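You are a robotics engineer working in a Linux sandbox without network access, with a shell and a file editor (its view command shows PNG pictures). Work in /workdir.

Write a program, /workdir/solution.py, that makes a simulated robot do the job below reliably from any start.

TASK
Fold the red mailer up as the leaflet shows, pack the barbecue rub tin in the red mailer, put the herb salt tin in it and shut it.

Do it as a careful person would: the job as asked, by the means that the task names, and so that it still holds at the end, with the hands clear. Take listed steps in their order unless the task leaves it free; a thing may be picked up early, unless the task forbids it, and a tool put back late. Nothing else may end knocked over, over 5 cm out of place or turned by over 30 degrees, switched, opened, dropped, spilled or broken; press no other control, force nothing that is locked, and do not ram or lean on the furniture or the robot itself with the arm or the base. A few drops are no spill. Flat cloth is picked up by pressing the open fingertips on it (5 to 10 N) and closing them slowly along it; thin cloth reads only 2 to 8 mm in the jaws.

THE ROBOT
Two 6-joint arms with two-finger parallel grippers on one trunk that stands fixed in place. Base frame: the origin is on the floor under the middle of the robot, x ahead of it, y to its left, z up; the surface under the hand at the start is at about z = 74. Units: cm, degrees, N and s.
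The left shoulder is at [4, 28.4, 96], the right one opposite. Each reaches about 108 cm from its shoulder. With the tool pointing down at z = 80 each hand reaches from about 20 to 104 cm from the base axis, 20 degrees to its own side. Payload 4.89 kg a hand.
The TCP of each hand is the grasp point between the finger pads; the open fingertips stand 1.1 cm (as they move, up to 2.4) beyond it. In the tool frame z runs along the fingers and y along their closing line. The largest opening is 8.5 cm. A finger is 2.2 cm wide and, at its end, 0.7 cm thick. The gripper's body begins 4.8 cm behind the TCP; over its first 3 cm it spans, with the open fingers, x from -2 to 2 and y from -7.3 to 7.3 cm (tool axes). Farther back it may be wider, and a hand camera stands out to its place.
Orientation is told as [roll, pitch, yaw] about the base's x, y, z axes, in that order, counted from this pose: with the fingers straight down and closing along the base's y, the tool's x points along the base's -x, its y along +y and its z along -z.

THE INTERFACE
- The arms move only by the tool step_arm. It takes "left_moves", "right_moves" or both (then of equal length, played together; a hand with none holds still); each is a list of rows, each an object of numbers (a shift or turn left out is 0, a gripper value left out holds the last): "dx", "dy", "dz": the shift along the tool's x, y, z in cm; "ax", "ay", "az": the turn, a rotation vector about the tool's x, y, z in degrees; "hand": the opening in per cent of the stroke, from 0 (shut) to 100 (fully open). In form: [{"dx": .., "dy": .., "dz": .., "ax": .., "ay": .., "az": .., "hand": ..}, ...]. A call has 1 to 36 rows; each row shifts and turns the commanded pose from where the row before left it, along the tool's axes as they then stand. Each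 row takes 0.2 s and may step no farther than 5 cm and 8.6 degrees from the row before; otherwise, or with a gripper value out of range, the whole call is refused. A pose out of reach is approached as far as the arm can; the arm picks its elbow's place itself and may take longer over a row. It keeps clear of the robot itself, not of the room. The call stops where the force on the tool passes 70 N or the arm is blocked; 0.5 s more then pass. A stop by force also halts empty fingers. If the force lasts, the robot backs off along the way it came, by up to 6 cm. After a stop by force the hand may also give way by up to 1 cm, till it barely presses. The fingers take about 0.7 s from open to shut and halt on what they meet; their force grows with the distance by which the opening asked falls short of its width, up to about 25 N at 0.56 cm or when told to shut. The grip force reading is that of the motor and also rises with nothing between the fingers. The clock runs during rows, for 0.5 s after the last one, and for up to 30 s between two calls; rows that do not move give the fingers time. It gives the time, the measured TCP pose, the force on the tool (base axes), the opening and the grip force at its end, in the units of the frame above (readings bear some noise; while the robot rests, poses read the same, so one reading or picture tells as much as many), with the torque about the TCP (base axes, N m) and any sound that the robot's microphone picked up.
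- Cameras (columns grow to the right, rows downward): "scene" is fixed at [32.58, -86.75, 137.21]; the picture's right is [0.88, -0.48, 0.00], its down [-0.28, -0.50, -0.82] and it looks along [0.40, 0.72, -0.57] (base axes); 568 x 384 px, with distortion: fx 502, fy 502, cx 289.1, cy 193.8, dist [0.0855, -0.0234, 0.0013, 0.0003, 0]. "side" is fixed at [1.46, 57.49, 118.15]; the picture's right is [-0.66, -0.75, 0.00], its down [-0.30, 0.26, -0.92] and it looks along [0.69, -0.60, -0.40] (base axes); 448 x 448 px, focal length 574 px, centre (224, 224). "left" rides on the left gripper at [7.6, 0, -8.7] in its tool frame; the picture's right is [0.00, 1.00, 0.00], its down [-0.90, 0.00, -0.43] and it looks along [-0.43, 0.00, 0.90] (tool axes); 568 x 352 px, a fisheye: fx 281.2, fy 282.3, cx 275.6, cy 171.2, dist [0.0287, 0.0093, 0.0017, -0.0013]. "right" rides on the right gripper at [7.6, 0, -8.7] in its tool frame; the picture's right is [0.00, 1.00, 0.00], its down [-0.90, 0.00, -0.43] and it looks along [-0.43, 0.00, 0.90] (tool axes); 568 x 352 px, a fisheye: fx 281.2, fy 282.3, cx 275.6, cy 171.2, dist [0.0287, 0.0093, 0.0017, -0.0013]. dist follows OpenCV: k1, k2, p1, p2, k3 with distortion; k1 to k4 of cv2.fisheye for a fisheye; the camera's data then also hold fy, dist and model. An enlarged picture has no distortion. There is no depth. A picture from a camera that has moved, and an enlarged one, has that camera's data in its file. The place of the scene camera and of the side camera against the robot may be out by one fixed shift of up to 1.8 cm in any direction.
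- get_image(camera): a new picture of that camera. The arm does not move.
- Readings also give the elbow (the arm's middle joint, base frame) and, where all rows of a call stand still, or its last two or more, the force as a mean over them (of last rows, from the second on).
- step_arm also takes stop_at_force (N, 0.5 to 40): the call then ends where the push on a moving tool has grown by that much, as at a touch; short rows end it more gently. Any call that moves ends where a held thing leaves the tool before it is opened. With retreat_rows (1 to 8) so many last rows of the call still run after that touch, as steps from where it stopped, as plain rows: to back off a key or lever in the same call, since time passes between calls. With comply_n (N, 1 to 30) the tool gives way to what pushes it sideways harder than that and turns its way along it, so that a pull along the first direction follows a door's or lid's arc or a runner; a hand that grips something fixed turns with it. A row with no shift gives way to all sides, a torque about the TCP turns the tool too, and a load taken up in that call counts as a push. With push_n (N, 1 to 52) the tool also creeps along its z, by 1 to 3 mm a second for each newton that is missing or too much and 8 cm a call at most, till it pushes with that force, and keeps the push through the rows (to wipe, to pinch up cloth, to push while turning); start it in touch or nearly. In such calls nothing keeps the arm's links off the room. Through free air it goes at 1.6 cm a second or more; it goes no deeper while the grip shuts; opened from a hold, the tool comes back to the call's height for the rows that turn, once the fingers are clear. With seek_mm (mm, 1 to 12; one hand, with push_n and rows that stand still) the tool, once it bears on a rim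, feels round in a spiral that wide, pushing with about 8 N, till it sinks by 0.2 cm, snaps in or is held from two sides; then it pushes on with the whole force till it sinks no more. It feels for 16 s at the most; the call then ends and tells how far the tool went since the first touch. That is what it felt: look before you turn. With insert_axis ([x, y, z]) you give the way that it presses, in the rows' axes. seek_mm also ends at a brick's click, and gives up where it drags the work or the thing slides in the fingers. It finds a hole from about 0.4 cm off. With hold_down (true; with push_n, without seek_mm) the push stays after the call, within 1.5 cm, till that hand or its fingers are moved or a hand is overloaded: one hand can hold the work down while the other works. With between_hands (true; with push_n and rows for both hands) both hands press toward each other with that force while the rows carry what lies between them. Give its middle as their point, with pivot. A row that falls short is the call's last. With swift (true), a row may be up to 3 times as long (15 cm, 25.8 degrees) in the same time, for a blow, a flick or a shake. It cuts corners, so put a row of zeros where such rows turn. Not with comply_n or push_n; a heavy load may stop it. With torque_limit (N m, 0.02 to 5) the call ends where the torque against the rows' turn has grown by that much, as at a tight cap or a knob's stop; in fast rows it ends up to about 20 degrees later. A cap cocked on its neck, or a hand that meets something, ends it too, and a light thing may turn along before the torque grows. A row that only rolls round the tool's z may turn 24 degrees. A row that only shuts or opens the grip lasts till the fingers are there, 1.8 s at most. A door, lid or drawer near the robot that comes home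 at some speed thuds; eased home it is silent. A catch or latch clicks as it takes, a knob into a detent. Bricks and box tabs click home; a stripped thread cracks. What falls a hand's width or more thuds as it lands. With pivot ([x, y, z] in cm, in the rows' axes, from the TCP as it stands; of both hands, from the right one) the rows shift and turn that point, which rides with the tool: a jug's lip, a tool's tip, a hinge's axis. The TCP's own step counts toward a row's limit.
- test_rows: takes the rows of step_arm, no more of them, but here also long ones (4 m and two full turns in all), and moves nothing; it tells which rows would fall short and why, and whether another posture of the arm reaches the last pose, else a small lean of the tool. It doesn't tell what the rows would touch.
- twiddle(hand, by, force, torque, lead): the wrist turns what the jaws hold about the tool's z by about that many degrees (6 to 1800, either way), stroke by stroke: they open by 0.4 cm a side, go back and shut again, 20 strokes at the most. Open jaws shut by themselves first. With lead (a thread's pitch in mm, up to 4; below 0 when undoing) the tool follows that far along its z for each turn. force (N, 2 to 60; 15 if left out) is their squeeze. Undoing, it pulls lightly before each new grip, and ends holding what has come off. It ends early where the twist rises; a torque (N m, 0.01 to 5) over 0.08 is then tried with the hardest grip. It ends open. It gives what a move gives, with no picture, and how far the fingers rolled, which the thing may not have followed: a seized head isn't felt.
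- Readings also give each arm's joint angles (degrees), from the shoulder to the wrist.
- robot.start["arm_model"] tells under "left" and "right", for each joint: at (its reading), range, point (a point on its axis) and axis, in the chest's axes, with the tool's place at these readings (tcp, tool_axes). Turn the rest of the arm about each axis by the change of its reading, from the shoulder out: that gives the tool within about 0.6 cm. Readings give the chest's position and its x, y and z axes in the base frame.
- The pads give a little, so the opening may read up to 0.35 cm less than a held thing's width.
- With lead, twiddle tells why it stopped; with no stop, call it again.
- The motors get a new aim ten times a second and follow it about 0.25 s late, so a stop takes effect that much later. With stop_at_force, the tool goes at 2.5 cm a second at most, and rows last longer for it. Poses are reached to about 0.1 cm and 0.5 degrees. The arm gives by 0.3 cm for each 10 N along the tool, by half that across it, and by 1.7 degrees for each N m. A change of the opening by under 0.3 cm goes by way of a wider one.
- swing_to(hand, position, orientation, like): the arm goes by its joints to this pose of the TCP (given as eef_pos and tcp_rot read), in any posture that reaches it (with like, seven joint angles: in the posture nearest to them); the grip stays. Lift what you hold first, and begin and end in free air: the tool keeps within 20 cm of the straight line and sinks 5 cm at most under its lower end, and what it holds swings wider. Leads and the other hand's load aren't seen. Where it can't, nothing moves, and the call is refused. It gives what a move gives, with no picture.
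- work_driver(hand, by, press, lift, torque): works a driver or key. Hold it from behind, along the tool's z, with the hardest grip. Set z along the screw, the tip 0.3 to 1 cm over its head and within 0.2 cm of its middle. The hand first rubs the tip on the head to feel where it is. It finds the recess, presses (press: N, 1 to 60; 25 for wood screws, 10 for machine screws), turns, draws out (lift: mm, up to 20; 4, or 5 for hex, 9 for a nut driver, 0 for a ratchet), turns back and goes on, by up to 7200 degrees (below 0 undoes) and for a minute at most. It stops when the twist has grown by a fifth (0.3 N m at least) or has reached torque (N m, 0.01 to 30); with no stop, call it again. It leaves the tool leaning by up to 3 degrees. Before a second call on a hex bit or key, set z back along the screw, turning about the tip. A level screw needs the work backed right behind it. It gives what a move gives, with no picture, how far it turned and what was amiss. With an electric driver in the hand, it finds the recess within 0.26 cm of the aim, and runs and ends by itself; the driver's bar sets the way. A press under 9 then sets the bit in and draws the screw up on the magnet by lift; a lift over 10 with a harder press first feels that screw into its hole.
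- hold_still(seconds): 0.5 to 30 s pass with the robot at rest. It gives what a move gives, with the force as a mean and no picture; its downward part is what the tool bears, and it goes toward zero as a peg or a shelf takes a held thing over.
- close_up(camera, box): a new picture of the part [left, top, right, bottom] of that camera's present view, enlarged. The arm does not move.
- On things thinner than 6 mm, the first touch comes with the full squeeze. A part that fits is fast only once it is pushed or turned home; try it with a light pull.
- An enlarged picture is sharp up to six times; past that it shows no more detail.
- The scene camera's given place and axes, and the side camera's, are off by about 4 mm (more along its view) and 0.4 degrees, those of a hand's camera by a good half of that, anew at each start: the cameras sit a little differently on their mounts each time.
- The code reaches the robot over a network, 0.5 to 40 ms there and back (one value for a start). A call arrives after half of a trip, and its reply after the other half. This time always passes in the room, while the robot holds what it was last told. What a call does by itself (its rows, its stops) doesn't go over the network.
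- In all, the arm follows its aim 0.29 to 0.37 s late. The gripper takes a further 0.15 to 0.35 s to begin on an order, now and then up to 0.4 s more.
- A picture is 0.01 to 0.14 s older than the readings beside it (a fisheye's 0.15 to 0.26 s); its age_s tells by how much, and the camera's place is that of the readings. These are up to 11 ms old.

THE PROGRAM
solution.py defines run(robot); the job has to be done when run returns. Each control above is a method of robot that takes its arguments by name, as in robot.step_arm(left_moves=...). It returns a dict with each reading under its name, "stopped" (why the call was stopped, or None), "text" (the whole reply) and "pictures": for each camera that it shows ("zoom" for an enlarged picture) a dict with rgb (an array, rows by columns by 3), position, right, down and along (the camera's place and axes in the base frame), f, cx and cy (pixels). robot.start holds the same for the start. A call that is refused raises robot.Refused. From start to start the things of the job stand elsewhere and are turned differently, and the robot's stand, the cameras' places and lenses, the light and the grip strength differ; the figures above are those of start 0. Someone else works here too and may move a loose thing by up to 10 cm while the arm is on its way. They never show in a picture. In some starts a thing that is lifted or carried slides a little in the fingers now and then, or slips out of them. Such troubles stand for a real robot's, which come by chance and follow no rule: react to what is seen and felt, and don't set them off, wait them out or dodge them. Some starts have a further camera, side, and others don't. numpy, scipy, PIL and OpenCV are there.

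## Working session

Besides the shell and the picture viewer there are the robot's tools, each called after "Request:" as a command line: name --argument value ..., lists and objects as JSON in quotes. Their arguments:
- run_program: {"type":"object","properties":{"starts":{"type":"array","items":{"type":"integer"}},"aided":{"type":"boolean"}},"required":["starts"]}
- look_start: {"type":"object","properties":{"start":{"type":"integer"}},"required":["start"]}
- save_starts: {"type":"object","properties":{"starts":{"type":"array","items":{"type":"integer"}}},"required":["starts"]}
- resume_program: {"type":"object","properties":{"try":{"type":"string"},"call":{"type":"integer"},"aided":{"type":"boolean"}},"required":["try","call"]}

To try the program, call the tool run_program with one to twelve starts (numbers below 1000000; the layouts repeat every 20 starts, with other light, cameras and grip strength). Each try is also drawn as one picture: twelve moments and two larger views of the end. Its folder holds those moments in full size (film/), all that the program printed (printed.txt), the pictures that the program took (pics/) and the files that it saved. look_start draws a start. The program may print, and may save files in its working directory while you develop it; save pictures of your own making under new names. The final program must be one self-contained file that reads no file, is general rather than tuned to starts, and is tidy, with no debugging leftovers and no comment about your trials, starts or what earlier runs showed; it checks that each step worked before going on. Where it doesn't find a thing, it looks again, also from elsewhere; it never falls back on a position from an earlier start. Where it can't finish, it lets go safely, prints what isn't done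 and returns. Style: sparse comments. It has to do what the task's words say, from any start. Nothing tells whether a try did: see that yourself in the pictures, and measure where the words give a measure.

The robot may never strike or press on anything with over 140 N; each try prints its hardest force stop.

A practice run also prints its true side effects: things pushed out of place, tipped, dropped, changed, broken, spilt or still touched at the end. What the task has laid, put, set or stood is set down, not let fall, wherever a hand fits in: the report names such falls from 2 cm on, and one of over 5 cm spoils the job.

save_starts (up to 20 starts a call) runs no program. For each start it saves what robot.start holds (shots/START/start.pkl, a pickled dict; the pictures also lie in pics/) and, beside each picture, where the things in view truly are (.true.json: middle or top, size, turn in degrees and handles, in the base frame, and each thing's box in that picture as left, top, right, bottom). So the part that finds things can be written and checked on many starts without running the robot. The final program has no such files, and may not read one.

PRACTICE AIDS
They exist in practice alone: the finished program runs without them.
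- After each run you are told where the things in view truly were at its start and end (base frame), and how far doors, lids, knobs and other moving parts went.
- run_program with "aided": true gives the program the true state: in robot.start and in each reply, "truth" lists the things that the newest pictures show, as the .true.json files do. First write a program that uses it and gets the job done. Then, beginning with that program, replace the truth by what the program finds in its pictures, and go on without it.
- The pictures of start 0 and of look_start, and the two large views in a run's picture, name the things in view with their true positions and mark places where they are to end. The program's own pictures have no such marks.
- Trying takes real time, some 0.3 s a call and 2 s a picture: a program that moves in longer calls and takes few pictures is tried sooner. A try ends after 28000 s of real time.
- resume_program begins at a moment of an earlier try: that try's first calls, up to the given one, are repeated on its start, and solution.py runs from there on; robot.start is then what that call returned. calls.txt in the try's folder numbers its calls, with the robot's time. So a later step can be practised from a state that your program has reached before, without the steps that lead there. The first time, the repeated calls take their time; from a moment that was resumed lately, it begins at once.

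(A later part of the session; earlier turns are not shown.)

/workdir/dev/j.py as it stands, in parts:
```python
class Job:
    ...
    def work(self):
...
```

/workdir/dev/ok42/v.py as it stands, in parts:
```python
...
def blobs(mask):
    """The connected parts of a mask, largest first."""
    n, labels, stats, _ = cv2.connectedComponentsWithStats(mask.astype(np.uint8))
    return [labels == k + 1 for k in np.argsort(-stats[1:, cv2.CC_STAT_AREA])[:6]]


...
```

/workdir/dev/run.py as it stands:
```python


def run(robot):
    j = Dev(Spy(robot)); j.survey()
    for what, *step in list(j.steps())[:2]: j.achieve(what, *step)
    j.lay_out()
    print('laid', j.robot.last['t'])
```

Request:
run_program --starts '[54,14,74]' --aided true

```text
start 54: the program ran to its end; ended at 56 s after 31 calls; force stops 0; side effects: none; picture: runs/043_start54/film.png
truly, at the start (base frame, cm): red mailer middle [58.7, 15.0, 74.1], turned -155.0 degrees; barbecue rub tin middle [59.3, 34.0, 74.9], turned -34.0 degrees; red mailer inside top [58.9, 14.7, 74.3], turned -155.0 degrees; herb salt tin middle [64.5, -27.6, 74.9], turned -111.0 degrees; red mailer left front ear middle [66.4, 28.1, 74.1], turned to -0.0 degrees (shut 90.0, open 0.0); red mailer front wall middle [55.0, 23.0, 74.1], turned to 0.0 degrees (shut 90.0, open 0.0); red mailer left outer wall middle [70.9, 20.7, 74.1], turned to -0.0 degrees (shut 90.0, open 0.0); red mailer left wall top middle [74.1, 22.2, 74.1], turned to 0.0 degrees (shut 90.0, open 0.0); red mailer left inner wall middle [77.2, 23.6, 74.1], turned to 0.0 degrees (shut 90.0, open 0.0); red mailer right front ear middle [43.7, 17.6, 74.1], turned to -0.0 degrees (shut 90.0, open 0.0); red mailer right lid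 wing middle [55.6, -5.7, 74.1], turned to 0.0 degrees (shut 90.0, open 0.0); red mailer tuck flap middle [69.5, -8.3, 74.1], turned to -0.0 degrees (shut 90.0, open 0.0); red mailer left back ear middle [73.7, 12.4, 74.1], turned to 0.0 degrees (shut 90.0, open 0.0); red mailer lid middle [66.0, -0.8, 74.1], turned to -0.0 degrees (shut 90.0, open 0.0); red mailer right outer wall middle [46.5, 9.3, 74.1], turned to -0.0 degrees (shut 90.0, open 0.0); red mailer back wall middle [62.4, 7.0, 74.1], turned to -0.0 degrees (shut 90.0, open 0.0)
truly, at the end (base frame, cm): red mailer middle [55.6, 6.2, 74.1], turned 173.0 degrees; barbecue rub tin middle [59.3, 34.0, 74.9], turned -34.0 degrees; red mailer inside top [55.6, 5.8, 74.3], turned 173.0 degrees; herb salt tin middle [64.5, -44.0, 74.9], turned 180.0 degrees; red mailer tuck flap middle [52.6, -19.4, 74.2], turned to 0.2 degrees (shut 90.0, open 0.0); red mailer front wall middle [56.6, 14.9, 74.2], turned to 0.2 degrees (shut 90.0, open 0.0); red mailer lid middle [53.6, -11.1, 74.1], turned to -0.0 degrees (shut 90.0, open 0.0); red mailer left lid wing middle [65.0, -12.5, 74.2], turned to 0.1 degrees (shut 90.0, open 0.0); red mailer right front ear middle [44.2, 16.3, 74.2], turned to 0.0 degrees (shut 90.0, open 0.0); red mailer left front ear middle [69.0, 13.3, 74.2], turned to 0.0 degrees (shut 90.0, open 0.0); red mailer back wall middle [54.6, -2.6, 74.2], turned to 0.0 degrees (shut 90.0, open 0.0); red mailer right lid wing middle [42.1, -9.8, 74.2], turned to 0.2 degrees (shut 90.0, open 0.0); red mailer left back ear middle [67.0, -3.9, 74.2], turned to 0.2 degrees (shut 90.0, open 0.0); red mailer right outer wall middle [42.2, 7.8, 74.2], turned to 0.0 degrees (shut 90.0, open 0.0); red mailer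 left outer wall middle [69.0, 4.6, 74.2], turned to 0.0 degrees (shut 90.0, open 0.0); red mailer right wall top middle [38.7, 8.2, 74.2], turned to -0.0 degrees (shut 90.0, open 0.0)
truly, parts that move: red mailer left front ear turns from 90 (shut) to 0 (open) degrees: -0 at the start, -0 to -0 on the way, 0 at the end; red mailer front wall turns from 90 (shut) to 0 (open) degrees: 0 at the start, 0 to 0.2 on the way, 0.2 at the end; red mailer left outer wall turns from 90 (shut) to 0 (open) degrees: -0 at the start, -0 to -0 on the way, 0 at the end; red mailer left wall top turns from 90 (shut) to 0 (open) degrees: 0 at the start, 0 to 0 on the way, 0 at the end; red mailer left inner wall turns from 90 (shut) to 0 (open) degrees: 0 at the start, 0 to 0 on the way, 0 at the end; red mailer right front ear turns from 90 (shut) to 0 (open) degrees: -0 at the start, -0 to -0 on the way, 0 at the end; red mailer right lid wing turns from 90 (shut) to 0 (open) degrees: 0 at the start, 0 to 0.2 on the way, 0.2 at the end; red mailer tuck flap turns from 90 (shut) to 0 (open) degrees: -0 at the start, -0 to 0.2 on the way, 0.2 at the end
laid 55.7

start 14: the program ran to its end; ended at 76 s after 39 calls; force stops 0; side effects: none; picture: runs/043_start14/film.png
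truly, at the start (base frame, cm): red mailer middle [58.7, 15.0, 74.1], turned -155.0 degrees; barbecue rub tin middle [59.3, 34.0, 74.9], turned -34.0 degrees; red mailer inside top [58.9, 14.7, 74.3], turned -155.0 degrees; herb salt tin middle [64.5, -27.6, 74.9], turned -111.0 degrees; red mailer right lid wing middle [55.6, -5.7, 74.1], turned to 0.0 degrees (shut 90.0, open 0.0); red mailer left front ear middle [66.4, 28.1, 74.1], turned to -0.0 degrees (shut 90.0, open 0.0); red mailer right back ear middle [51.0, 1.9, 74.1], turned to 0.0 degrees (shut 90.0, open 0.0); red mailer tuck flap middle [69.5, -8.3, 74.1], turned to -0.0 degrees (shut 90.0, open 0.0); red mailer lid middle [66.0, -0.8, 74.1], turned to -0.0 degrees (shut 90.0, open 0.0); red mailer front wall middle [55.0, 23.0, 74.1], turned to 0.0 degrees (shut 90.0, open 0.0); red mailer left outer wall middle [70.9, 20.7, 74.1], turned to -0.0 degrees (shut 90.0, open 0.0); red mailer left wall top middle [74.1, 22.2, 74.1], turned to 0.0 degrees (shut 90.0, open 0.0); red mailer back wall middle [62.4, 7.0, 74.1], turned to -0.0 degrees (shut 90.0, open 0.0); red mailer left inner wall middle [77.2, 23.6, 74.1], turned to 0.0 degrees (shut 90.0, open 0.0); red mailer right wall top middle [43.3, 7.9, 74.1], turned to -0.0 degrees (shut 90.0, open 0.0); red mailer right outer wall middle [46.5, 9.3, 74.1], turned to -0.0 degrees (shut 90.0, open 0.0)
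truly, at the end (base frame, cm): red mailer middle [54.9, 3.3, 74.2], turned 171.0 degrees; barbecue rub tin middle [59.3, 34.0, 74.9], turned -34.0 degrees; red mailer inside top [54.9, 2.9, 74.3], turned 171.0 degrees; herb salt tin middle [64.4, -44.1, 74.9], turned -180.0 degrees; red mailer lid middle [52.1, -13.9, 74.2], turned to -0.2 degrees (shut 90.0, open 0.0); red mailer front wall middle [56.4, 12.0, 74.2], turned to 0.1 degrees (shut 90.0, open 0.0); red mailer tuck flap middle [50.8, -22.1, 74.2], turned to 0.1 degrees (shut 90.0, open 0.0); red mailer left lid wing middle [63.5, -15.8, 74.2], turned to 0.2 degrees (shut 90.0, open 0.0); red mailer back wall middle [53.5, -5.4, 74.2], turned to 0.1 degrees (shut 90.0, open 0.0); red mailer right front ear middle [44.0, 13.9, 74.2], turned to 0.0 degrees (shut 90.0, open 0.0); red mailer left back ear middle [65.9, -7.3, 74.2], turned to 0.1 degrees (shut 90.0, open 0.0); red mailer left front ear middle [68.7, 9.8, 74.2], turned to 0.0 degrees (shut 90.0, open 0.0); red mailer right lid wing middle [40.7, -12.1, 74.2], turned to 0.1 degrees (shut 90.0, open 0.0); red mailer right outer wall middle [41.6, 5.5, 74.2], turned to 0.0 degrees (shut 90.0, open 0.0); red mailer right back ear middle [41.2, -3.2, 74.2], turned to 0.0 degrees (shut 90.0, open 0.0); red mailer left outer wall middle [68.3, 1.1, 74.2], turned to 0.0 degrees (shut 90.0, open 0.0)
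truly, parts that move: red mailer right lid wing turns from 90 (shut) to 0 (open) degrees: 0 at the start, 0 to 0.1 on the way, 0.1 at the end; red mailer left front ear turns from 90 (shut) to 0 (open) degrees: -0 at the start, -0 to -0 on the way, 0 at the end; red mailer right back ear turns from 90 (shut) to 0 (open) degrees: 0 at the start, 0 to 0 on the way, 0 at the end; red mailer tuck flap turns from 90 (shut) to 0 (open) degrees: -0 at the start, -0 to 0.1 on the way, 0.1 at the end; red mailer lid turns from 90 (shut) to 0 (open) degrees: -0 at the start, -0.2 to -0 on the way, -0.2 at the end; red mailer front wall turns from 90 (shut) to 0 (open) degrees: 0 at the start, 0 to 0.1 on the way, 0.1 at the end; red mailer left outer wall turns from 90 (shut) to 0 (open) degrees: -0 at the start, -0 to -0 on the way, 0 at the end; red mailer left wall top turns from 90 (shut) to 0 (open) degrees: 0 at the start, 0 to 0 on the way, -0 at the end
laid 75.6

start 74: the program ran to its end; ended at 76 s after 47 calls; force stops 0; side effects: none; picture: runs/043_start74/film.png
truly, at the start (base frame, cm): red mailer middle [58.7, 15.0, 74.1], turned -155.0 degrees; barbecue rub tin middle [59.3, 34.0, 74.9], turned -34.0 degrees; red mailer inside top [58.9, 14.7, 74.3], turned -155.0 degrees; herb salt tin middle [64.5, -27.6, 74.9], turned -111.0 degrees; red mailer right lid wing middle [55.6, -5.7, 74.1], turned to 0.0 degrees (shut 90.0, open 0.0); red mailer right back ear middle [51.0, 1.9, 74.1], turned to 0.0 degrees (shut 90.0, open 0.0); red mailer lid middle [66.0, -0.8, 74.1], turned to -0.0 degrees (shut 90.0, open 0.0); red mailer tuck flap middle [69.5, -8.3, 74.1], turned to -0.0 degrees (shut 90.0, open 0.0); red mailer back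 wall middle [62.4, 7.0, 74.1], turned to -0.0 degrees (shut 90.0, open 0.0); red mailer right outer wall middle [46.5, 9.3, 74.1], turned to -0.0 degrees (shut 90.0, open 0.0); red mailer right wall top middle [43.3, 7.9, 74.1], turned to -0.0 degrees (shut 90.0, open 0.0); red mailer right inner wall middle [40.2, 6.4, 74.1], turned to -0.0 degrees (shut 90.0, open 0.0); red mailer left lid wing middle [76.5, 4.0, 74.1], turned to 0.0 degrees (shut 90.0, open 0.0); red mailer front wall middle [55.0, 23.0, 74.1], turned to 0.0 degrees (shut 90.0, open 0.0); red mailer left front ear middle [66.4, 28.1, 74.1], turned to -0.0 degrees (shut 90.0, open 0.0); red mailer left back ear middle [73.7, 12.4, 74.1], turned to 0.0 degrees (shut 90.0, open 0.0)
truly, at the end (base frame, cm): red mailer middle [55.9, 7.4, 74.2], turned -179.0 degrees; barbecue rub tin middle [59.3, 34.0, 74.9], turned -34.0 degrees; red mailer inside top [55.9, 7.0, 74.3], turned -179.0 degrees; herb salt tin middle [66.3, -44.0, 74.9], turned -180.0 degrees; red mailer front wall middle [55.8, 16.2, 74.2], turned to 0.1 degrees (shut 90.0, open 0.0); red mailer tuck flap middle [56.2, -18.3, 74.2], turned to 0.2 degrees (shut 90.0, open 0.0); red mailer lid middle [56.1, -10.1, 74.1], turned to -0.0 degrees (shut 90.0, open 0.0); red mailer left front ear middle [68.3, 16.2, 74.2], turned to 0.0 degrees (shut 90.0, open 0.0); red mailer right front ear middle [43.3, 15.9, 74.2], turned to 0.0 degrees (shut 90.0, open 0.0); red mailer right lid wing middle [44.6, -10.2, 74.2], turned to 0.1 degrees (shut 90.0, open 0.0); red mailer left lid wing middle [67.6, -10.0, 74.2], turned to 0.2 degrees (shut 90.0, open 0.0); red mailer back wall middle [56.0, -1.4, 74.2], turned to 0.0 degrees (shut 90.0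, open 0.0); red mailer left outer wall middle [69.4, 7.5, 74.2], turned to 0.0 degrees (shut 90.0, open 0.0); red mailer right outer wall middle [42.4, 7.2, 74.2], turned to 0.0 degrees (shut 90.0, open 0.0); red mailer left wall top middle [72.9, 7.6, 74.2], turned to 0.0 degrees (shut 90.0, open 0.0); red mailer right back ear middle [43.5, -1.4, 74.2], turned to 0.1 degrees (shut 90.0, open 0.0)
truly, parts that move: red mailer right lid wing turns from 90 (shut) to 0 (open) degrees: 0 at the start, 0 to 0.1 on the way, 0.1 at the end; red mailer right back ear turns from 90 (shut) to 0 (open) degrees: 0 at the start, 0 to 0.1 on the way, 0.1 at the end; red mailer lid turns from 90 (shut) to 0 (open) degrees: -0 at the start, -0 to -0 on the way, -0 at the end; red mailer tuck flap turns from 90 (shut) to 0 (open) degrees: -0 at the start, -0 to 0.2 on the way, 0.2 at the end; red mailer back wall turns from 90 (shut) to 0 (open) degrees: -0 at the start, -0 to -0 on the way, 0 at the end; red mailer right outer wall turns from 90 (shut) to 0 (open) degrees: -0 at the start, -0 to -0 on the way, 0 at the end; red mailer right wall top turns from 90 (shut) to 0 (open) degrees: -0 at the start, -0 to -0 on the way, -0 at the end; red mailer right inner wall turns from 90 (shut) to 0 (open) degrees: -0 at the start, -0 to -0 on the way, -0 at the end
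laid 75.8
```

```bash
cd /workdir; for d in runs/043_*; do echo $d; grep -E "drag:|  !|look" $d/log.txt | cut -c1-110 | tail -12; done
```

```text
runs/043_start14
 24 39s approach:505<drag:565   l0.00 r0.00
 26 40s drag:566<act:1081   l0.00 r0.00
 27 42s drag:567<act:1081   l0.00[-5  2 14] r0.00[0 0 5]
 28 44s drag:569<act:1081 (58.4, 13.9, -159.0)  l0.00 r0.00[-3 -2  5]
 29 50s views_from:437<look:478   l0.00 r0.00
# 31 look 1.5s mis 0.002 [58.22 13.86] -158.7 err [-0.18 -0.04] 0.3 f=-4(0)
 32 56s approach:505<drag:565   l0.00 r0.00
 34 58s drag:566<act:1081   l0.00 r0.00
 35 59s drag:567<act:1081   l0.00[-1  1  5] r0.00[-4  1  6]
 36 70s drag:569<act:1081 (55.0, 3.3, 171.0)  l0.00[-2  0  4] r0.00[ 3  3 10]
 37 76s views_from:437<look:478 (54.9, 3.3, 171.0)  l0.00 r0.00
# 39 look 1.3s mis 0.001 [54.69  3.22] 171.0 err [-0.21 -0.08] 0.0 f=-2(0) t=2(0)
runs/043_start54
 21 32s views_from:437<look:478   l0.03 r0.01
# 23 look 0.9s mis 0.001 [58.53 15.18] -154.9 err [-0.17  0.18] 0.1 f=-2(0)
 24 38s approach:505<drag:565   l0.03 r0.01
 26 40s drag:566<act:1081   l0.03 r0.01
 27 41s drag:567<act:1081   l0.03[ 0 -2  6] r0.01[-3 -2  9]
 28 51s drag:569<act:1081 (55.6, 6.2, 173.0)  l0.03[0 0 4] r0.01
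 29 56s views_from:437<look:478   l0.03 r0.01
# 31 look 1.4s mis 0.001 [55.57  6.34] 172.9 err [-0.03  0.14] -0.1 f=-2(0)
runs/043_start74
  ! 16 stopped in row 10 (right hand): the held thing left the tool; the commanded pose is now the measured on
 22 31s views_from:437<look:478   l0.01 r0.00
# 24 look 1.0s mis 0.001 [58.42 15.02] -154.9 err [-0.28  0.02] 0.1 f=-2(0)
 37 53s views_from:437<look:478   l0.01 r0.00
# 39 look 1.0s mis 0.001 [58.48 15.08] -154.9 err [-0.22  0.08] 0.1 f=-3(0)
 40 59s approach:505<drag:565   l0.01 r0.00
 42 61s drag:566<act:1081   l0.01 r0.00
 43 62s drag:567<act:1081   l0.01[-2  1  9] r0.00[-1  1 10]
 44 71s drag:569<act:1081 (55.9, 7.4, -179.0)  l0.01[ 0 -2  5] r0.00
 45 76s views_from:437<look:478   l0.01 r0.00
# 47 look 1.0s mis 0.001 [55.71  7.36] -179.2 err [-0.19 -0.04] -0.2 f=-2(0) t=2(0)
```

```bash
cd /workdir; cp dev/full.py dev/run.py; cat > dev/final.sh <<'E'
cd /workdir
{ cat <<'H'
"""Folds the red mailer as its leaflet shows, packs the two tins and shuts the lid.

The hand cameras' pictures are matched with a hinged model of the blank, and each step is repeated until a new look
shows it done. Card springs back, so every crease is bent well past square and held there for a moment.
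On the mailer, u runs along the length and v toward the lid; a panel's angle is 0 when flat and 90 when folded.
"""
H
cat dev/m0.py dev/v.py dev/j.py; printf '\n\ndef run(robot):\n    Job(robot).work()\n'; } > solution.py
python3 -c "import solution"; wc -l solution.py
E
sh dev/final.sh
python3 - <<'E'
import ast, re
src=open('/workdir/solution.py').read(); t=ast.parse(src)
for n in ast.walk(t):
    if isinstance(n,(ast.FunctionDef,ast.ClassDef)) and len(re.findall(r'\b'+n.name+r'\b',src))<2: print('unused',n.name)
    if isinstance(n,ast.FunctionDef):
        loads={x.id for x in ast.walk(n) if isinstance(x,ast.Name) and isinstance(x.ctx,ast.Load)}
        st={x.id for x in ast.walk(n) if isinstance(x,ast.Name) and isinstance(x.ctx,ast.Store)}|{a.arg for a in n.args.args}
        if st-loads-{'_','self'}: print(n.name, st-loads-{'_','self'})
for n in t.body:
    if isinstance(n,ast.Assign):
        for x in ast.walk(n.targets[0]):
            if isinstance(x,ast.Name) and len(re.findall(r'\b'+x.id+r'\b',src))<2: print('unused',x.id)
print(max(map(len,src.splitlines())))
E
grep -nE '#|"""|open\(|print\(' solution.py | cut -c1-170; sed -n '196,202p' solution.py; cd /tmp/mock; timeout 250 python3 /workdir/dev/mock.py 41.5 100 | tail -3
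```

```text
1007 solution.py
blobs {'n'}
unused run
unused __call__
145
1:"""Folds the red mailer as its leaflet shows, packs the two tins and shuts the lid.
6:"""
56:    """Fingers down with the camera on the given side, then the hand leant over toward a direction."""
61:    """Waypoint that puts the tool's point ref on a point, with the fingers gap cm apart."""
66:    """The inner edge of one fingertip in the tool frame."""
71:    """Waypoint that sets the shut fingertips on a card whose middle plane runs through the point."""
115:        """Rows that follow the waypoints, each with the number of the waypoint it leads to."""
132:        """Plays the hands' paths together. Returns False at an asked-for touch, fails at any other stop."""
153:            # The move goes on after a flap has sprung off the fingers, and past a waypoint that is out of reach.
160:        """Estimates the commanded pose that the next rows will start from."""
184:        """Path up to a height above the table, across, and down to the goal, never winding the wrist past its end."""
205:    """The blank's panels as name: (parent, hinge point, outward direction, outline), in cm as it lies flat."""
225:    """Both faces of a panel, with points close enough together for a fisheye."""
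266:        """A point r along the lid at elevation e (180 is shut), and q farther along the tuck bent by t."""
275:    """The picture without its small patches, such as print and the leaflet's drawings."""
281:    """A hand camera's picture, sorted by colour."""
322:    """How far the camera sits from its given place (tool axes), from where it sees the open fingertips."""
337:    """Pattern search for the place and the free angles whose silhouette best covers the red."""
366:    """The share of the silhouette that shows bare table, or whose surroundings show red."""
382:    """The connected parts of a mask, largest first."""
400:    """The table's near edge and its two ends."""
416:    """The tin's place, with u along its length, from the view that shows it most like a whole lid."""
435:    # Looking
478:        """Measures the mailer anew, starting both from what a step should have left and from what was before it."""
481:        # A gap under the lid shows only from low down.
510:        """Moves to just short of the mailer, and makes sure with one hand's camera that it's still in its place."""
515:    # Small motions
546:    # Placing the mailer
560:        """Slides the flat blank under two fingertips, which go farther than it does as they slip."""
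596:    # Front and back wall
599:        """Raises a flat panel by the friction of the fingers' side on its edge."""
640:        """Pulls the lid up by its tuck, so that there is room for a finger behind the back wall."""
687:    # Ears and side walls
722:        """Takes the mailer by its front wall, or by a back ear so as to hold the back wall just short of upright.
724:        Returns the waypoint for a tilt of the mailer toward that hand and a further fold of the held wall."""
778:            # The tabs click just short of their seat, so the wall is pressed home from above.
786:    # Tins
840:        """A place for a tin that is clear of the folding."""
874:            # The hand is too wide to set a tin by the wall, so the first one is slid there.
881:    # Lid
926:        """One hand straddles the lid's front crease and steers the tuck in, the other backs the mailer up."""
952:    # The whole job
955:        """Repeats a step until a fresh look shows it done."""
1001:            print(f'Stopped: {error}. Not done: ' + ', '.join([what] + [step[0] for step in steps]) + '.')
1003:            print('Both tins are packed and the mailer is shut.')
        z = R[:, 2]
        return R[:, 0] - (z - Z) * R[2, 0] / (z[2] - 1)


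def mirrored(half):
    return half + [(-u, v) for u, v in half[::-1]]

Both tins are packed and the mailer is shut.
537.2000000000003 228 70
```

```bash
cd /workdir; sed -i 's/    n, labels, stats, _ = cv2.connectedComponentsWithStats(mask/    _, labels, stats, _ = cv2.connectedComponentsWithStats(mask/' dev/v.py; sh dev/final.sh; cp solution.py dev/final_a.py; md5sum solution.py
```

```text
1007 solution.py
ea630d77c6269d000b1163658be8dfca  solution.py
```

Request:
run_program --starts '[1002,2003,3004,4005,5007,6009,7010,8012,9013,10016,11018,12019]'

```text
start 1002: the program ran to its end; ended at 642 s after 314 calls; force stops 0; side effects: none; picture: runs/044_start1002/film.png
truly, at the start (base frame, cm): red mailer middle [51.5, 11.4, 74.1], turned -160.0 degrees; barbecue rub tin middle [57.7, 32.1, 74.9], turned -6.0 degrees; red mailer inside top [51.6, 11.0, 74.3], turned -160.0 degrees; herb salt tin middle [57.9, -33.4, 74.9], turned 23.0 degrees; red mailer tuck flap middle [60.3, -12.8, 74.1], turned to -0.0 degrees (shut 90.0, open 0.0); red mailer lid middle [57.4, -5.0, 74.1], turned to -0.0 degrees (shut 90.0, open 0.0); red mailer right lid wing middle [46.6, -9.0, 74.1], turned to 0.0 degrees (shut 90.0, open 0.0); red mailer left front ear middle [60.2, 23.8, 74.1], turned to -0.0 degrees (shut 90.0, open 0.0); red mailer back wall middle [54.5, 3.1, 74.1], turned to -0.0 degrees (shut 90.0, open 0.0); red mailer right back ear middle [42.7, -1.0, 74.1], turned to 0.0 degrees (shut 90.0, open 0.0); red mailer left lid wing middle [68.3, -1.1, 74.1], turned to 0.0 degrees (shut 90.0, open 0.0); red mailer left inner wall middle [70.6, 18.4, 74.1], turned to 0.0 degrees (shut 90.0, open 0.0); red mailer left wall top middle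 [67.4, 17.2, 74.1], turned to 0.0 degrees (shut 90.0, open 0.0); red mailer left outer wall middle [64.1, 16.0, 74.1], turned to -0.0 degrees (shut 90.0, open 0.0); red mailer left back ear middle [66.2, 7.5, 74.1], turned to 0.0 degrees (shut 90.0, open 0.0); red mailer front wall middle [48.5, 19.6, 74.1], turned to 0.0 degrees (shut 90.0, open 0.0)
truly, at the end (base frame, cm): red mailer middle [52.0, 0.4, 74.1], turned -92.0 degrees; barbecue rub tin middle [52.6, 5.9, 75.2], turned -1.0 degrees; red mailer inside top [52.4, 0.4, 74.3], turned -92.0 degrees; herb salt tin middle [51.7, -2.3, 75.2], turned -2.0 degrees; red mailer left wall top middle [52.3, 10.4, 80.5], turned to 79.0 degrees (shut 90.0, open 0.0); red mailer right wall top middle [51.7, -9.6, 80.4], turned to 92.6 degrees (shut 90.0, open 0.0); red mailer left outer wall middle [52.3, 10.7, 77.3], turned to 89.7 degrees (shut 90.0, open 0.0); red mailer left back ear middle [55.4, 10.3, 77.1], turned to 89.5 degrees (shut 90.0, open 0.0); red mailer left lid wing middle [52.3, 9.6, 78.0], turned to 89.0 degrees (shut 90.0, open 0.0); red mailer left inner wall middle [52.3, 10.0, 77.5], turned to 100.2 degrees (shut 90.0, open 0.0); red mailer right outer wall middle [51.7, -9.9, 77.3], turned to 89.6 degrees (shut 90.0, open 0.0); red mailer right back ear middle [54.8, -9.7, 77.1], turned to 89.5 degrees (shut 90.0, open 0.0); red mailer left front ear middle [49.0, 10.5, 77.3], turned to 89.5 degrees (shut 90.0, open 0.0); red mailer right lid wing middle [51.7, -8.8, 78.0], turned to 89.0 degrees (shut 90.0, open 0.0); red mailer right inner wall middle [51.7, -9.2, 77.3], turned to 86.8 degrees (shut 90.0, open 0.0); red mailer right front ear middle [48.4, -9.5, 77.3], turned to 89.5 degrees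 (shut 90.0, open 0.0)
truly, parts that move: red mailer tuck flap turns from 90 (shut) to 0 (open) degrees: -0 at the start, -22.7 to 109.7 on the way, 89.8 at the end; red mailer lid turns from 90 (shut) to 0 (open) degrees: -0 at the start, -49.5 to 89.7 on the way, 89.7 at the end; red mailer right lid wing turns from 90 (shut) to 0 (open) degrees: 0 at the start, -0.3 to 149 on the way, 89 at the end; red mailer left front ear turns from 90 (shut) to 0 (open) degrees: -0 at the start, -49.5 to 152.5 on the way, 89.5 at the end; red mailer back wall turns from 90 (shut) to 0 (open) degrees: -0 at the start, -0 to 144.9 on the way, 91.2 at the end; red mailer right back ear turns from 90 (shut) to 0 (open) degrees: 0 at the start, -23.5 to 151.8 on the way, 89.5 at the end; red mailer left lid wing turns from 90 (shut) to 0 (open) degrees: 0 at the start, -0.3 to 146.1 on the way, 89 at the end; red mailer left inner wall turns from 90 (shut) to 0 (open) degrees: 0 at the start, 0 to 111.1 on the way, 100.2 at the end
Both tins are packed and the mailer is shut.

start 2003: the program ran to its end; ended at 645 s after 321 calls; force stops 0; side effects: none; picture: runs/044_start2003/film.png
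truly, at the start (base frame, cm): red mailer middle [55.0, -6.8, 74.1], turned -157.0 degrees; barbecue rub tin middle [75.6, 20.0, 74.9], turned 163.0 degrees; red mailer inside top [55.1, -7.2, 74.3], turned -157.0 degrees; herb salt tin middle [69.7, -36.8, 74.9], turned 42.0 degrees; red mailer tuck flap middle [64.9, -30.6, 74.1], turned to -0.0 degrees (shut 90.0, open 0.0); red mailer right lid wing middle [51.1, -27.4, 74.1], turned to 0.0 degrees (shut 90.0, open 0.0); red mailer lid middle [61.7, -22.9, 74.1], turned to -0.0 degrees (shut 90.0, open 0.0); red mailer left front ear middle [63.1, 6.0, 74.1], turned to -0.0 degrees (shut 90.0, open 0.0); red mailer front wall middle [51.6, 1.2, 74.1], turned to 0.0 degrees (shut 90.0, open 0.0); red mailer right back ear middle [46.8, -19.7, 74.1], turned to 0.0 degrees (shut 90.0, open 0.0); red mailer back wall middle [58.4, -15.0, 74.1], turned to -0.0 degrees (shut 90.0, open 0.0); red mailer left lid wing middle [72.3, -18.5, 74.1], turned to 0.0 degrees (shut 90.0, open 0.0); red mailer left outer wall middle [67.4, -1.6, 74.1], turned to -0.0 degrees (shut 90.0, open 0.0); red mailer left wall top middle [70.6, -0.3, 74.1], turned to 0.0 degrees (shut 90.0, open 0.0); red mailer right front ear middle [40.1, -3.7, 74.1], turned to -0.0 degrees (shut 90.0, open 0.0); mailer leaflet middle [93.4, -41.6, 87.3], turned -90.0 degrees
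truly, at the end (base frame, cm): red mailer middle [57.3, 0.4, 74.1], turned -91.0 degrees; barbecue rub tin middle [57.2, 5.7, 75.2], turned -180.0 degrees; red mailer inside top [57.7, 0.4, 74.3], turned -91.0 degrees; herb salt tin middle [57.4, -2.3, 75.2], turned -1.0 degrees; red mailer left wall top middle [57.4, 10.5, 80.5], turned to 86.5 degrees (shut 90.0, open 0.0); red mailer right wall top middle [57.1, -9.6, 80.4], turned to 90.5 degrees (shut 90.0, open 0.0); red mailer left outer wall middle [57.5, 10.8, 77.3], turned to 89.6 degrees (shut 90.0, open 0.0); red mailer right outer wall middle [57.1, -9.9, 77.3], turned to 89.6 degrees (shut 90.0, open 0.0); red mailer left back ear middle [60.5, 10.4, 77.1], turned to 89.5 degrees (shut 90.0, open 0.0); red mailer right back ear middle [60.2, -9.6, 77.1], turned to 89.5 degrees (shut 90.0, open 0.0); red mailer left lid wing middle [57.5, 9.7, 78.0], turned to 89.0 degrees (shut 90.0, open 0.0); red mailer left inner wall middle [57.4, 10.1, 77.4], turned to 92.9 degrees (shut 90.0, open 0.0); red mailer right lid wing middle [57.2, -8.8, 78.0], turned to 89.0 degrees (shut 90.0, open 0.0); red mailer right inner wall middle [57.1, -9.2, 77.3], turned to 88.9 degrees (shut 90.0, open 0.0); red mailer left front ear middle [54.2, 10.5, 77.3], turned to 89.5 degrees (shut 90.0, open 0.0); red mailer right front ear middle [53.8, -9.5, 77.3], turned to 89.5 degrees (shut 90.0, open 0.0)
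truly, parts that move: red mailer tuck flap turns from 90 (shut) to 0 (open) degrees: -0 at the start, -30.2 to 108.5 on the way, 89.4 at the end; red mailer right lid wing turns from 90 (shut) to 0 (open) degrees: 0 at the start, -0.1 to 148.5 on the way, 89 at the end; red mailer lid turns from 90 (shut) to 0 (open) degrees: -0 at the start, -47 to 90.2 on the way, 90.2 at the end; red mailer left front ear turns from 90 (shut) to 0 (open) degrees: -0 at the start, -40.1 to 153.2 on the way, 89.5 at the end; red mailer front wall turns from 90 (shut) to 0 (open) degrees: 0 at the start, 0 to 149.8 on the way, 87.6 at the end; red mailer right back ear turns from 90 (shut) to 0 (open) degrees: 0 at the start, -17.4 to 151.4 on the way, 89.5 at the end; red mailer back wall turns from 90 (shut) to 0 (open) degrees: -0 at the start, -0.1 to 142.7 on the way, 91.2 at the end; red mailer left lid wing turns from 90 (shut) to 0 (open) degrees: 0 at the start, 0 to 147.3 on the way, 89 at the end
Both tins are packed and the mailer is shut.

start 3004: the program ran to its end; ended at 677 s after 326 calls; force stops 0; side effects: none; picture: runs/044_start3004/film.png
truly, at the start (base frame, cm): red mailer middle [72.6, -1.7, 74.1], turned -47.0 degrees; barbecue rub tin middle [68.1, 34.1, 74.9], turned -90.0 degrees; red mailer inside top [72.9, -1.4, 74.3], turned -47.0 degrees; herb salt tin middle [72.5, -29.3, 74.9], turned -92.0 degrees; red mailer left inner wall middle [58.6, 13.2, 74.1], turned to 0.0 degrees (shut 90.0, open 0.0); red mailer right front ear middle [74.9, -16.8, 74.1], turned to -0.0 degrees (shut 90.0, open 0.0); red mailer left wall top middle [61.0, 10.7, 74.1], turned to 0.0 degrees (shut 90.0, open 0.0); red mailer left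 outer wall middle [63.4, 8.1, 74.1], turned to -0.0 degrees (shut 90.0, open 0.0); red mailer front wall middle [66.2, -7.7, 74.1], turned to 0.0 degrees (shut 90.0, open 0.0); red mailer left back ear middle [70.4, 13.3, 74.1], turned to 0.0 degrees (shut 90.0, open 0.0); red mailer left front ear middle [57.7, 1.5, 74.1], turned to -0.0 degrees (shut 90.0, open 0.0); red mailer right outer wall middle [81.9, -11.6, 74.1], turned to -0.0 degrees (shut 90.0, open 0.0); red mailer right wall top middle [84.2, -14.1, 74.1], turned to 0.0 degrees (shut 90.0, open 0.0); red mailer right inner wall middle [86.6, -16.6, 74.1], turned to 0.0 degrees (shut 90.0, open 0.0); red mailer left lid wing middle [77.5, 18.7, 74.1], turned to 0.0 degrees (shut 90.0, open 0.0); red mailer back wall middle [79.0, 4.3, 74.1], turned to -0.0 degrees (shut 90.0, open 0.0)
truly, at the end (base frame, cm): red mailer middle [60.7, -0.7, 74.1], turned -89.0 degrees; barbecue rub tin middle [60.9, 4.7, 75.2], turned -179.0 degrees; red mailer inside top [61.1, -0.7, 74.3], turned -89.0 degrees; herb salt tin middle [60.6, -3.3, 75.2], turned 180.0 degrees; red mailer left wall top middle [60.6, 9.3, 80.4], turned to 90.6 degrees (shut 90.0, open 0.0); red mailer right wall top middle [60.8, -10.7, 80.5], turned to 85.0 degrees (shut 90.0, open 0.0); red mailer left outer wall middle [60.6, 9.7, 77.3], turned to 89.6 degrees (shut 90.0, open 0.0); red mailer left back ear middle [63.7, 9.4, 77.1], turned to 89.5 degrees (shut 90.0, open 0.0); red mailer right outer wall middle [60.8, -11.0, 77.3], turned to 89.6 degrees (shut 90.0, open 0.0); red mailer left lid wing middle [60.6, 8.6, 78.0], turned to 89.0 degrees (shut 90.0, open 0.0); red mailer right back ear middle [63.9, -10.7, 77.1], turned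 to 89.5 degrees (shut 90.0, open 0.0); red mailer left inner wall middle [60.6, 9.0, 77.3], turned to 88.7 degrees (shut 90.0, open 0.0); red mailer right lid wing middle [60.8, -9.9, 78.0], turned to 89.0 degrees (shut 90.0, open 0.0); red mailer right inner wall middle [60.8, -10.3, 77.4], turned to 94.3 degrees (shut 90.0, open 0.0); red mailer left front ear middle [57.4, 9.3, 77.2], turned to 89.5 degrees (shut 90.0, open 0.0); red mailer right front ear middle [57.6, -10.7, 77.2], turned to 89.5 degrees (shut 90.0, open 0.0)
truly, parts that move: red mailer left inner wall turns from 90 (shut) to 0 (open) degrees: 0 at the start, 0 to 110.3 on the way, 88.7 at the end; red mailer right front ear turns from 90 (shut) to 0 (open) degrees: -0 at the start, -44.3 to 152.5 on the way, 89.5 at the end; red mailer left wall top turns from 90 (shut) to 0 (open) degrees: 0 at the start, 0 to 99.2 on the way, 90.6 at the end; red mailer left outer wall turns from 90 (shut) to 0 (open) degrees: -0 at the start, -0.1 to 90.4 on the way, 89.6 at the end; red mailer front wall turns from 90 (shut) to 0 (open) degrees: 0 at the start, 0 to 150.9 on the way, 88.5 at the end; red mailer left back ear turns from 90 (shut) to 0 (open) degrees: 0 at the start, -17.5 to 151.7 on the way, 89.5 at the end; red mailer left front ear turns from 90 (shut) to 0 (open) degrees: -0 at the start, -44.3 to 152.7 on the way, 89.5 at the end; red mailer right outer wall turns from 90 (shut) to 0 (open) degrees: -0 at the start, -0.1 to 90.4 on the way, 89.6 at the end
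Both tins are packed and the mailer is shut.

start 4005: the program ran to its end; ended at 641 s after 309 calls; force stops 0; side effects: none; picture: runs/044_start4005/film.png
truly, at the start (base frame, cm): red mailer middle [71.4, 11.7, 74.1], turned 177.0 degrees; barbecue rub tin middle [66.3, 34.4, 74.9], turned -145.0 degrees; red mailer inside top [71.4, 11.3, 74.3], turned 177.0 degrees; herb salt tin middle [78.6, -31.4, 74.9], turned -69.0 degrees; red mailer right front ear middle [59.4, 21.0, 74.1], turned to -0.0 degrees (shut 90.0, open 0.0); red mailer right outer wall middle [57.9, 12.5, 74.1], turned to -0.0 degrees (shut 90.0, open 0.0); red mailer right wall top middle [54.4, 12.6, 74.1], turned to 0.0 degrees (shut 90.0, open 0.0); red mailer front wall middle [71.9, 20.5, 74.1], turned to 0.0 degrees (shut 90.0, open 0.0); red mailer right inner wall middle [51.0, 12.8, 74.1], turned to 0.0 degrees (shut 90.0, open 0.0); red mailer right back ear middle [58.4, 3.7, 74.1], turned to 0.0 degrees (shut 90.0, open 0.0); red mailer back wall middle [70.9, 2.9, 74.1], turned to -0.0 degrees (shut 90.0, open 0.0); red mailer left front ear middle [84.4, 19.7, 74.1], turned to -0.0 degrees (shut 90.0, open 0.0); red mailer left outer wall middle [84.9, 10.9, 74.1], turned to -0.0 degrees (shut 90.0, open 0.0)
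truly, at the end (base frame, cm): red mailer middle [58.3, -0.1, 74.1], turned -92.0 degrees; barbecue rub tin middle [59.2, 5.1, 75.2], turned 179.0 degrees; red mailer inside top [58.7, -0.2, 74.3], turned -92.0 degrees; herb salt tin middle [58.6, -2.8, 75.2], turned -2.0 degrees; red mailer left wall top middle [58.6, 9.9, 80.5], turned to 88.0 degrees (shut 90.0, open 0.0); red mailer right wall top middle [57.9, -10.2, 80.5], turned to 85.7 degrees (shut 90.0, open 0.0); red mailer left outer wall middle [58.6, 10.2, 77.3], turned to 89.6 degrees (shut 90.0, open 0.0); red mailer left back ear middle [61.7, 9.8, 77.1], turned to 89.5 degrees (shut 90.0, open 0.0); red mailer left lid wing middle [58.6, 9.1, 78.1], turned to 89.0 degrees (shut 90.0, open 0.0); red mailer left inner wall middle [58.6, 9.5, 77.4], turned to 91.4 degrees (shut 90.0, open 0.0); red mailer left front ear middle [55.4, 10.0, 77.2], turned to 89.5 degrees (shut 90.0, open 0.0); red mailer right outer wall middle [57.9, -10.5, 77.3], turned to 89.6 degrees (shut 90.0, open 0.0); red mailer right back ear middle [61.0, -10.3, 77.1], turned to 89.5 degrees (shut 90.0, open 0.0); red mailer right lid wing middle [57.9, -9.4, 78.1], turned to 89.0 degrees (shut 90.0, open 0.0); red mailer right inner wall middle [57.9, -9.8, 77.4], turned to 93.6 degrees (shut 90.0, open 0.0); red mailer right front ear middle [54.7, -10.0, 77.2], turned to 89.5 degrees (shut 90.0, open 0.0)
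truly, parts that move: red mailer right front ear turns from 90 (shut) to 0 (open) degrees: -0 at the start, -54.3 to 152.4 on the way, 89.5 at the end; red mailer right outer wall turns from 90 (shut) to 0 (open) degrees: -0 at the start, -0.1 to 90.4 on the way, 89.6 at the end; red mailer right wall top turns from 90 (shut) to 0 (open) degrees: 0 at the start, 0 to 99.5 on the way, 85.7 at the end; red mailer front wall turns from 90 (shut) to 0 (open) degrees: 0 at the start, 0 to 153.7 on the way, 88.2 at the end; red mailer right inner wall turns from 90 (shut) to 0 (open) degrees: 0 at the start, 0 to 105.8 on the way, 93.6 at the end; red mailer right back ear turns from 90 (shut) to 0 (open) degrees: 0 at the start, -18.9 to 151.5 on the way, 89.5 at the end; red mailer back wall turns from 90 (shut) to 0 (open) degrees: -0 at the start, -0.1 to 143.3 on the way, 91.2 at the end; red mailer left front ear turns from 90 (shut) to 0 (open) degrees: -0 at the start, -54.3 to 152.4 on the way, 89.5 at the end
Both tins are packed and the mailer is shut.

start 5007: the program ran to its end; ended at 667 s after 317 calls; force stops 0; side effects: none; picture: runs/044_start5007/film.png
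truly, at the start (base frame, cm): red mailer middle [61.4, 7.2, 74.1], turned 123.0 degrees; barbecue rub tin middle [87.4, 32.1, 74.9], turned 69.0 degrees; red mailer inside top [61.1, 7.0, 74.3], turned 123.0 degrees; herb salt tin middle [66.9, -26.7, 74.9], turned -6.0 degrees; red mailer left lid wing middle [53.0, -11.9, 74.1], turned to 0.0 degrees (shut 90.0, open 0.0); red mailer left back ear middle [60.9, -8.0, 74.1], turned to 0.0 degrees (shut 90.0, open 0.0); red mailer lid middle [46.8, -2.2, 74.1], turned to -0.0 degrees (shut 90.0, open 0.0); red mailer tuck flap middle [39.8, -6.7, 74.1], turned to -0.0 degrees (shut 90.0, open 0.0); red mailer back wall middle [54.0, 2.5, 74.1], turned to -0.0 degrees (shut 90.0, open 0.0); red mailer left wall top middle [70.6, -7.0, 74.1], turned to 0.0 degrees (shut 90.0, open 0.0); red mailer left outer wall middle [68.8, -4.1, 74.1], turned to -0.0 degrees (shut 90.0, open 0.0); red mailer left inner wall middle [72.5, -9.9, 74.1], turned to 0.0 degrees (shut 90.0, open 0.0); red mailer right front ear middle [61.9, 22.4, 74.1], turned to -0.0 degrees (shut 90.0, open 0.0); red mailer right lid wing middle [40.5, 7.4, 74.1], turned to 0.0 degrees (shut 90.0, open 0.0); red mailer left front ear middle [75.5, 1.4, 74.1], turned to -0.0 degrees (shut 90.0, open 0.0); red mailer right inner wall middle [50.4, 24.4, 74.1], turned to 0.0 degrees (shut 90.0, open 0.0)
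truly, at the end (base frame, cm): red mailer middle [57.5, 0.2, 74.1], turned -91.0 degrees; barbecue rub tin middle [57.6, 5.7, 75.2], turned 0.0 degrees; red mailer inside top [57.9, 0.2, 74.3], turned -91.0 degrees; herb salt tin middle [57.7, -2.4, 75.2], turned 0.0 degrees; red mailer left wall top middle [57.5, 10.2, 80.4], turned to 92.9 degrees (shut 90.0, open 0.0); red mailer right wall top middle [57.4, -9.8, 80.5], turned to 86.8 degrees (shut 90.0, open 0.0); red mailer left outer wall middle [57.5, 10.6, 77.3], turned to 89.6 degrees (shut 90.0, open 0.0); red mailer right outer wall middle [57.4, -10.2, 77.3], turned to 89.6 degrees (shut 90.0, open 0.0); red mailer left back ear middle [60.6, 10.2, 77.1], turned to 89.5 degrees (shut 90.0, open 0.0); red mailer right back ear middle [60.4, -9.8, 77.1], turned to 89.5 degrees (shut 90.0, open 0.0); red mailer left lid wing middle [57.6, 9.4, 78.0], turned to 89.0 degrees (shut 90.0, open 0.0); red mailer right lid wing middle [57.4, -9.0, 78.0], turned to 89.0 degrees (shut 90.0, open 0.0); red mailer left inner wall middle [57.5, 9.8, 77.3], turned to 86.4 degrees (shut 90.0, open 0.0); red mailer right inner wall middle [57.4, -9.4, 77.4], turned to 92.6 degrees (shut 90.0, open 0.0); red mailer left front ear middle [54.3, 10.2, 77.2], turned to 89.5 degrees (shut 90.0, open 0.0); red mailer right front ear middle [54.1, -9.8, 77.2], turned to 89.5 degrees (shut 90.0, open 0.0)
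truly, parts that move: red mailer left lid wing turns from 90 (shut) to 0 (open) degrees: 0 at the start, 0 to 147.7 on the way, 89 at the end; red mailer left back ear turns from 90 (shut) to 0 (open) degrees: 0 at the start, -22 to 151.7 on the way, 89.5 at the end; red mailer lid turns from 90 (shut) to 0 (open) degrees: -0 at the start, -49.5 to 90.3 on the way, 90.3 at the end; red mailer tuck flap turns from 90 (shut) to 0 (open) degrees: -0 at the start, -31.6 to 111.5 on the way, 89.3 at the end; red mailer back wall turns from 90 (shut) to 0 (open) degrees: -0 at the start, -0.1 to 144.4 on the way, 91.2 at the end; red mailer left wall top turns from 90 (shut) to 0 (open) degrees: 0 at the start, 0 to 99.4 on the way, 92.9 at the end; red mailer left outer wall turns from 90 (shut) to 0 (open) degrees: -0 at the start, -0.1 to 90.4 on the way, 89.6 at the end; red mailer left inner wall turns from 90 (shut) to 0 (open) degrees: 0 at the start, 0 to 109.3 on the way, 86.4 at the end
Both tins are packed and the mailer is shut.

start 6009: the program ran to its end; ended at 679 s after 325 calls; force stops 0; side effects: none; picture: runs/044_start6009/film.png
truly, at the start (base frame, cm): red mailer middle [60.4, -10.9, 74.1], turned -93.0 degrees; barbecue rub tin middle [74.8, 23.6, 74.9], turned 151.0 degrees; red mailer inside top [60.8, -10.9, 74.3], turned -93.0 degrees; herb salt tin middle [79.5, -33.0, 74.9], turned -151.0 degrees; red mailer right inner wall middle [59.3, -31.3, 74.1], turned to 0.0 degrees (shut 90.0, open 0.0); red mailer left inner wall middle [61.5, 9.5, 74.1], turned to 0.0 degrees (shut 90.0, open 0.0); red mailer left wall top middle [61.3, 6.1, 74.1], turned to 0.0 degrees (shut 90.0, open 0.0); red mailer right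 wall top middle [59.5, -27.9, 74.1], turned to 0.0 degrees (shut 90.0, open 0.0); red mailer left front ear middle [52.4, 2.0, 74.1], turned to -0.0 degrees (shut 90.0, open 0.0); red mailer left outer wall middle [61.1, 2.6, 74.1], turned to -0.0 degrees (shut 90.0, open 0.0); red mailer right back ear middle [68.4, -23.8, 74.1], turned to 0.0 degrees (shut 90.0, open 0.0); red mailer right outer wall middle [59.7, -24.4, 74.1], turned to -0.0 degrees (shut 90.0, open 0.0); red mailer right lid wing middle [77.2, -23.4, 74.1], turned to 0.0 degrees (shut 90.0, open 0.0); red mailer left back ear middle [69.7, 1.1, 74.1], turned to 0.0 degrees (shut 90.0, open 0.0); red mailer right front ear middle [51.1, -22.9, 74.1], turned to -0.0 degrees (shut 90.0, open 0.0); red mailer front wall middle [51.6, -10.4, 74.1], turned to 0.0 degrees (shut 90.0, open 0.0)
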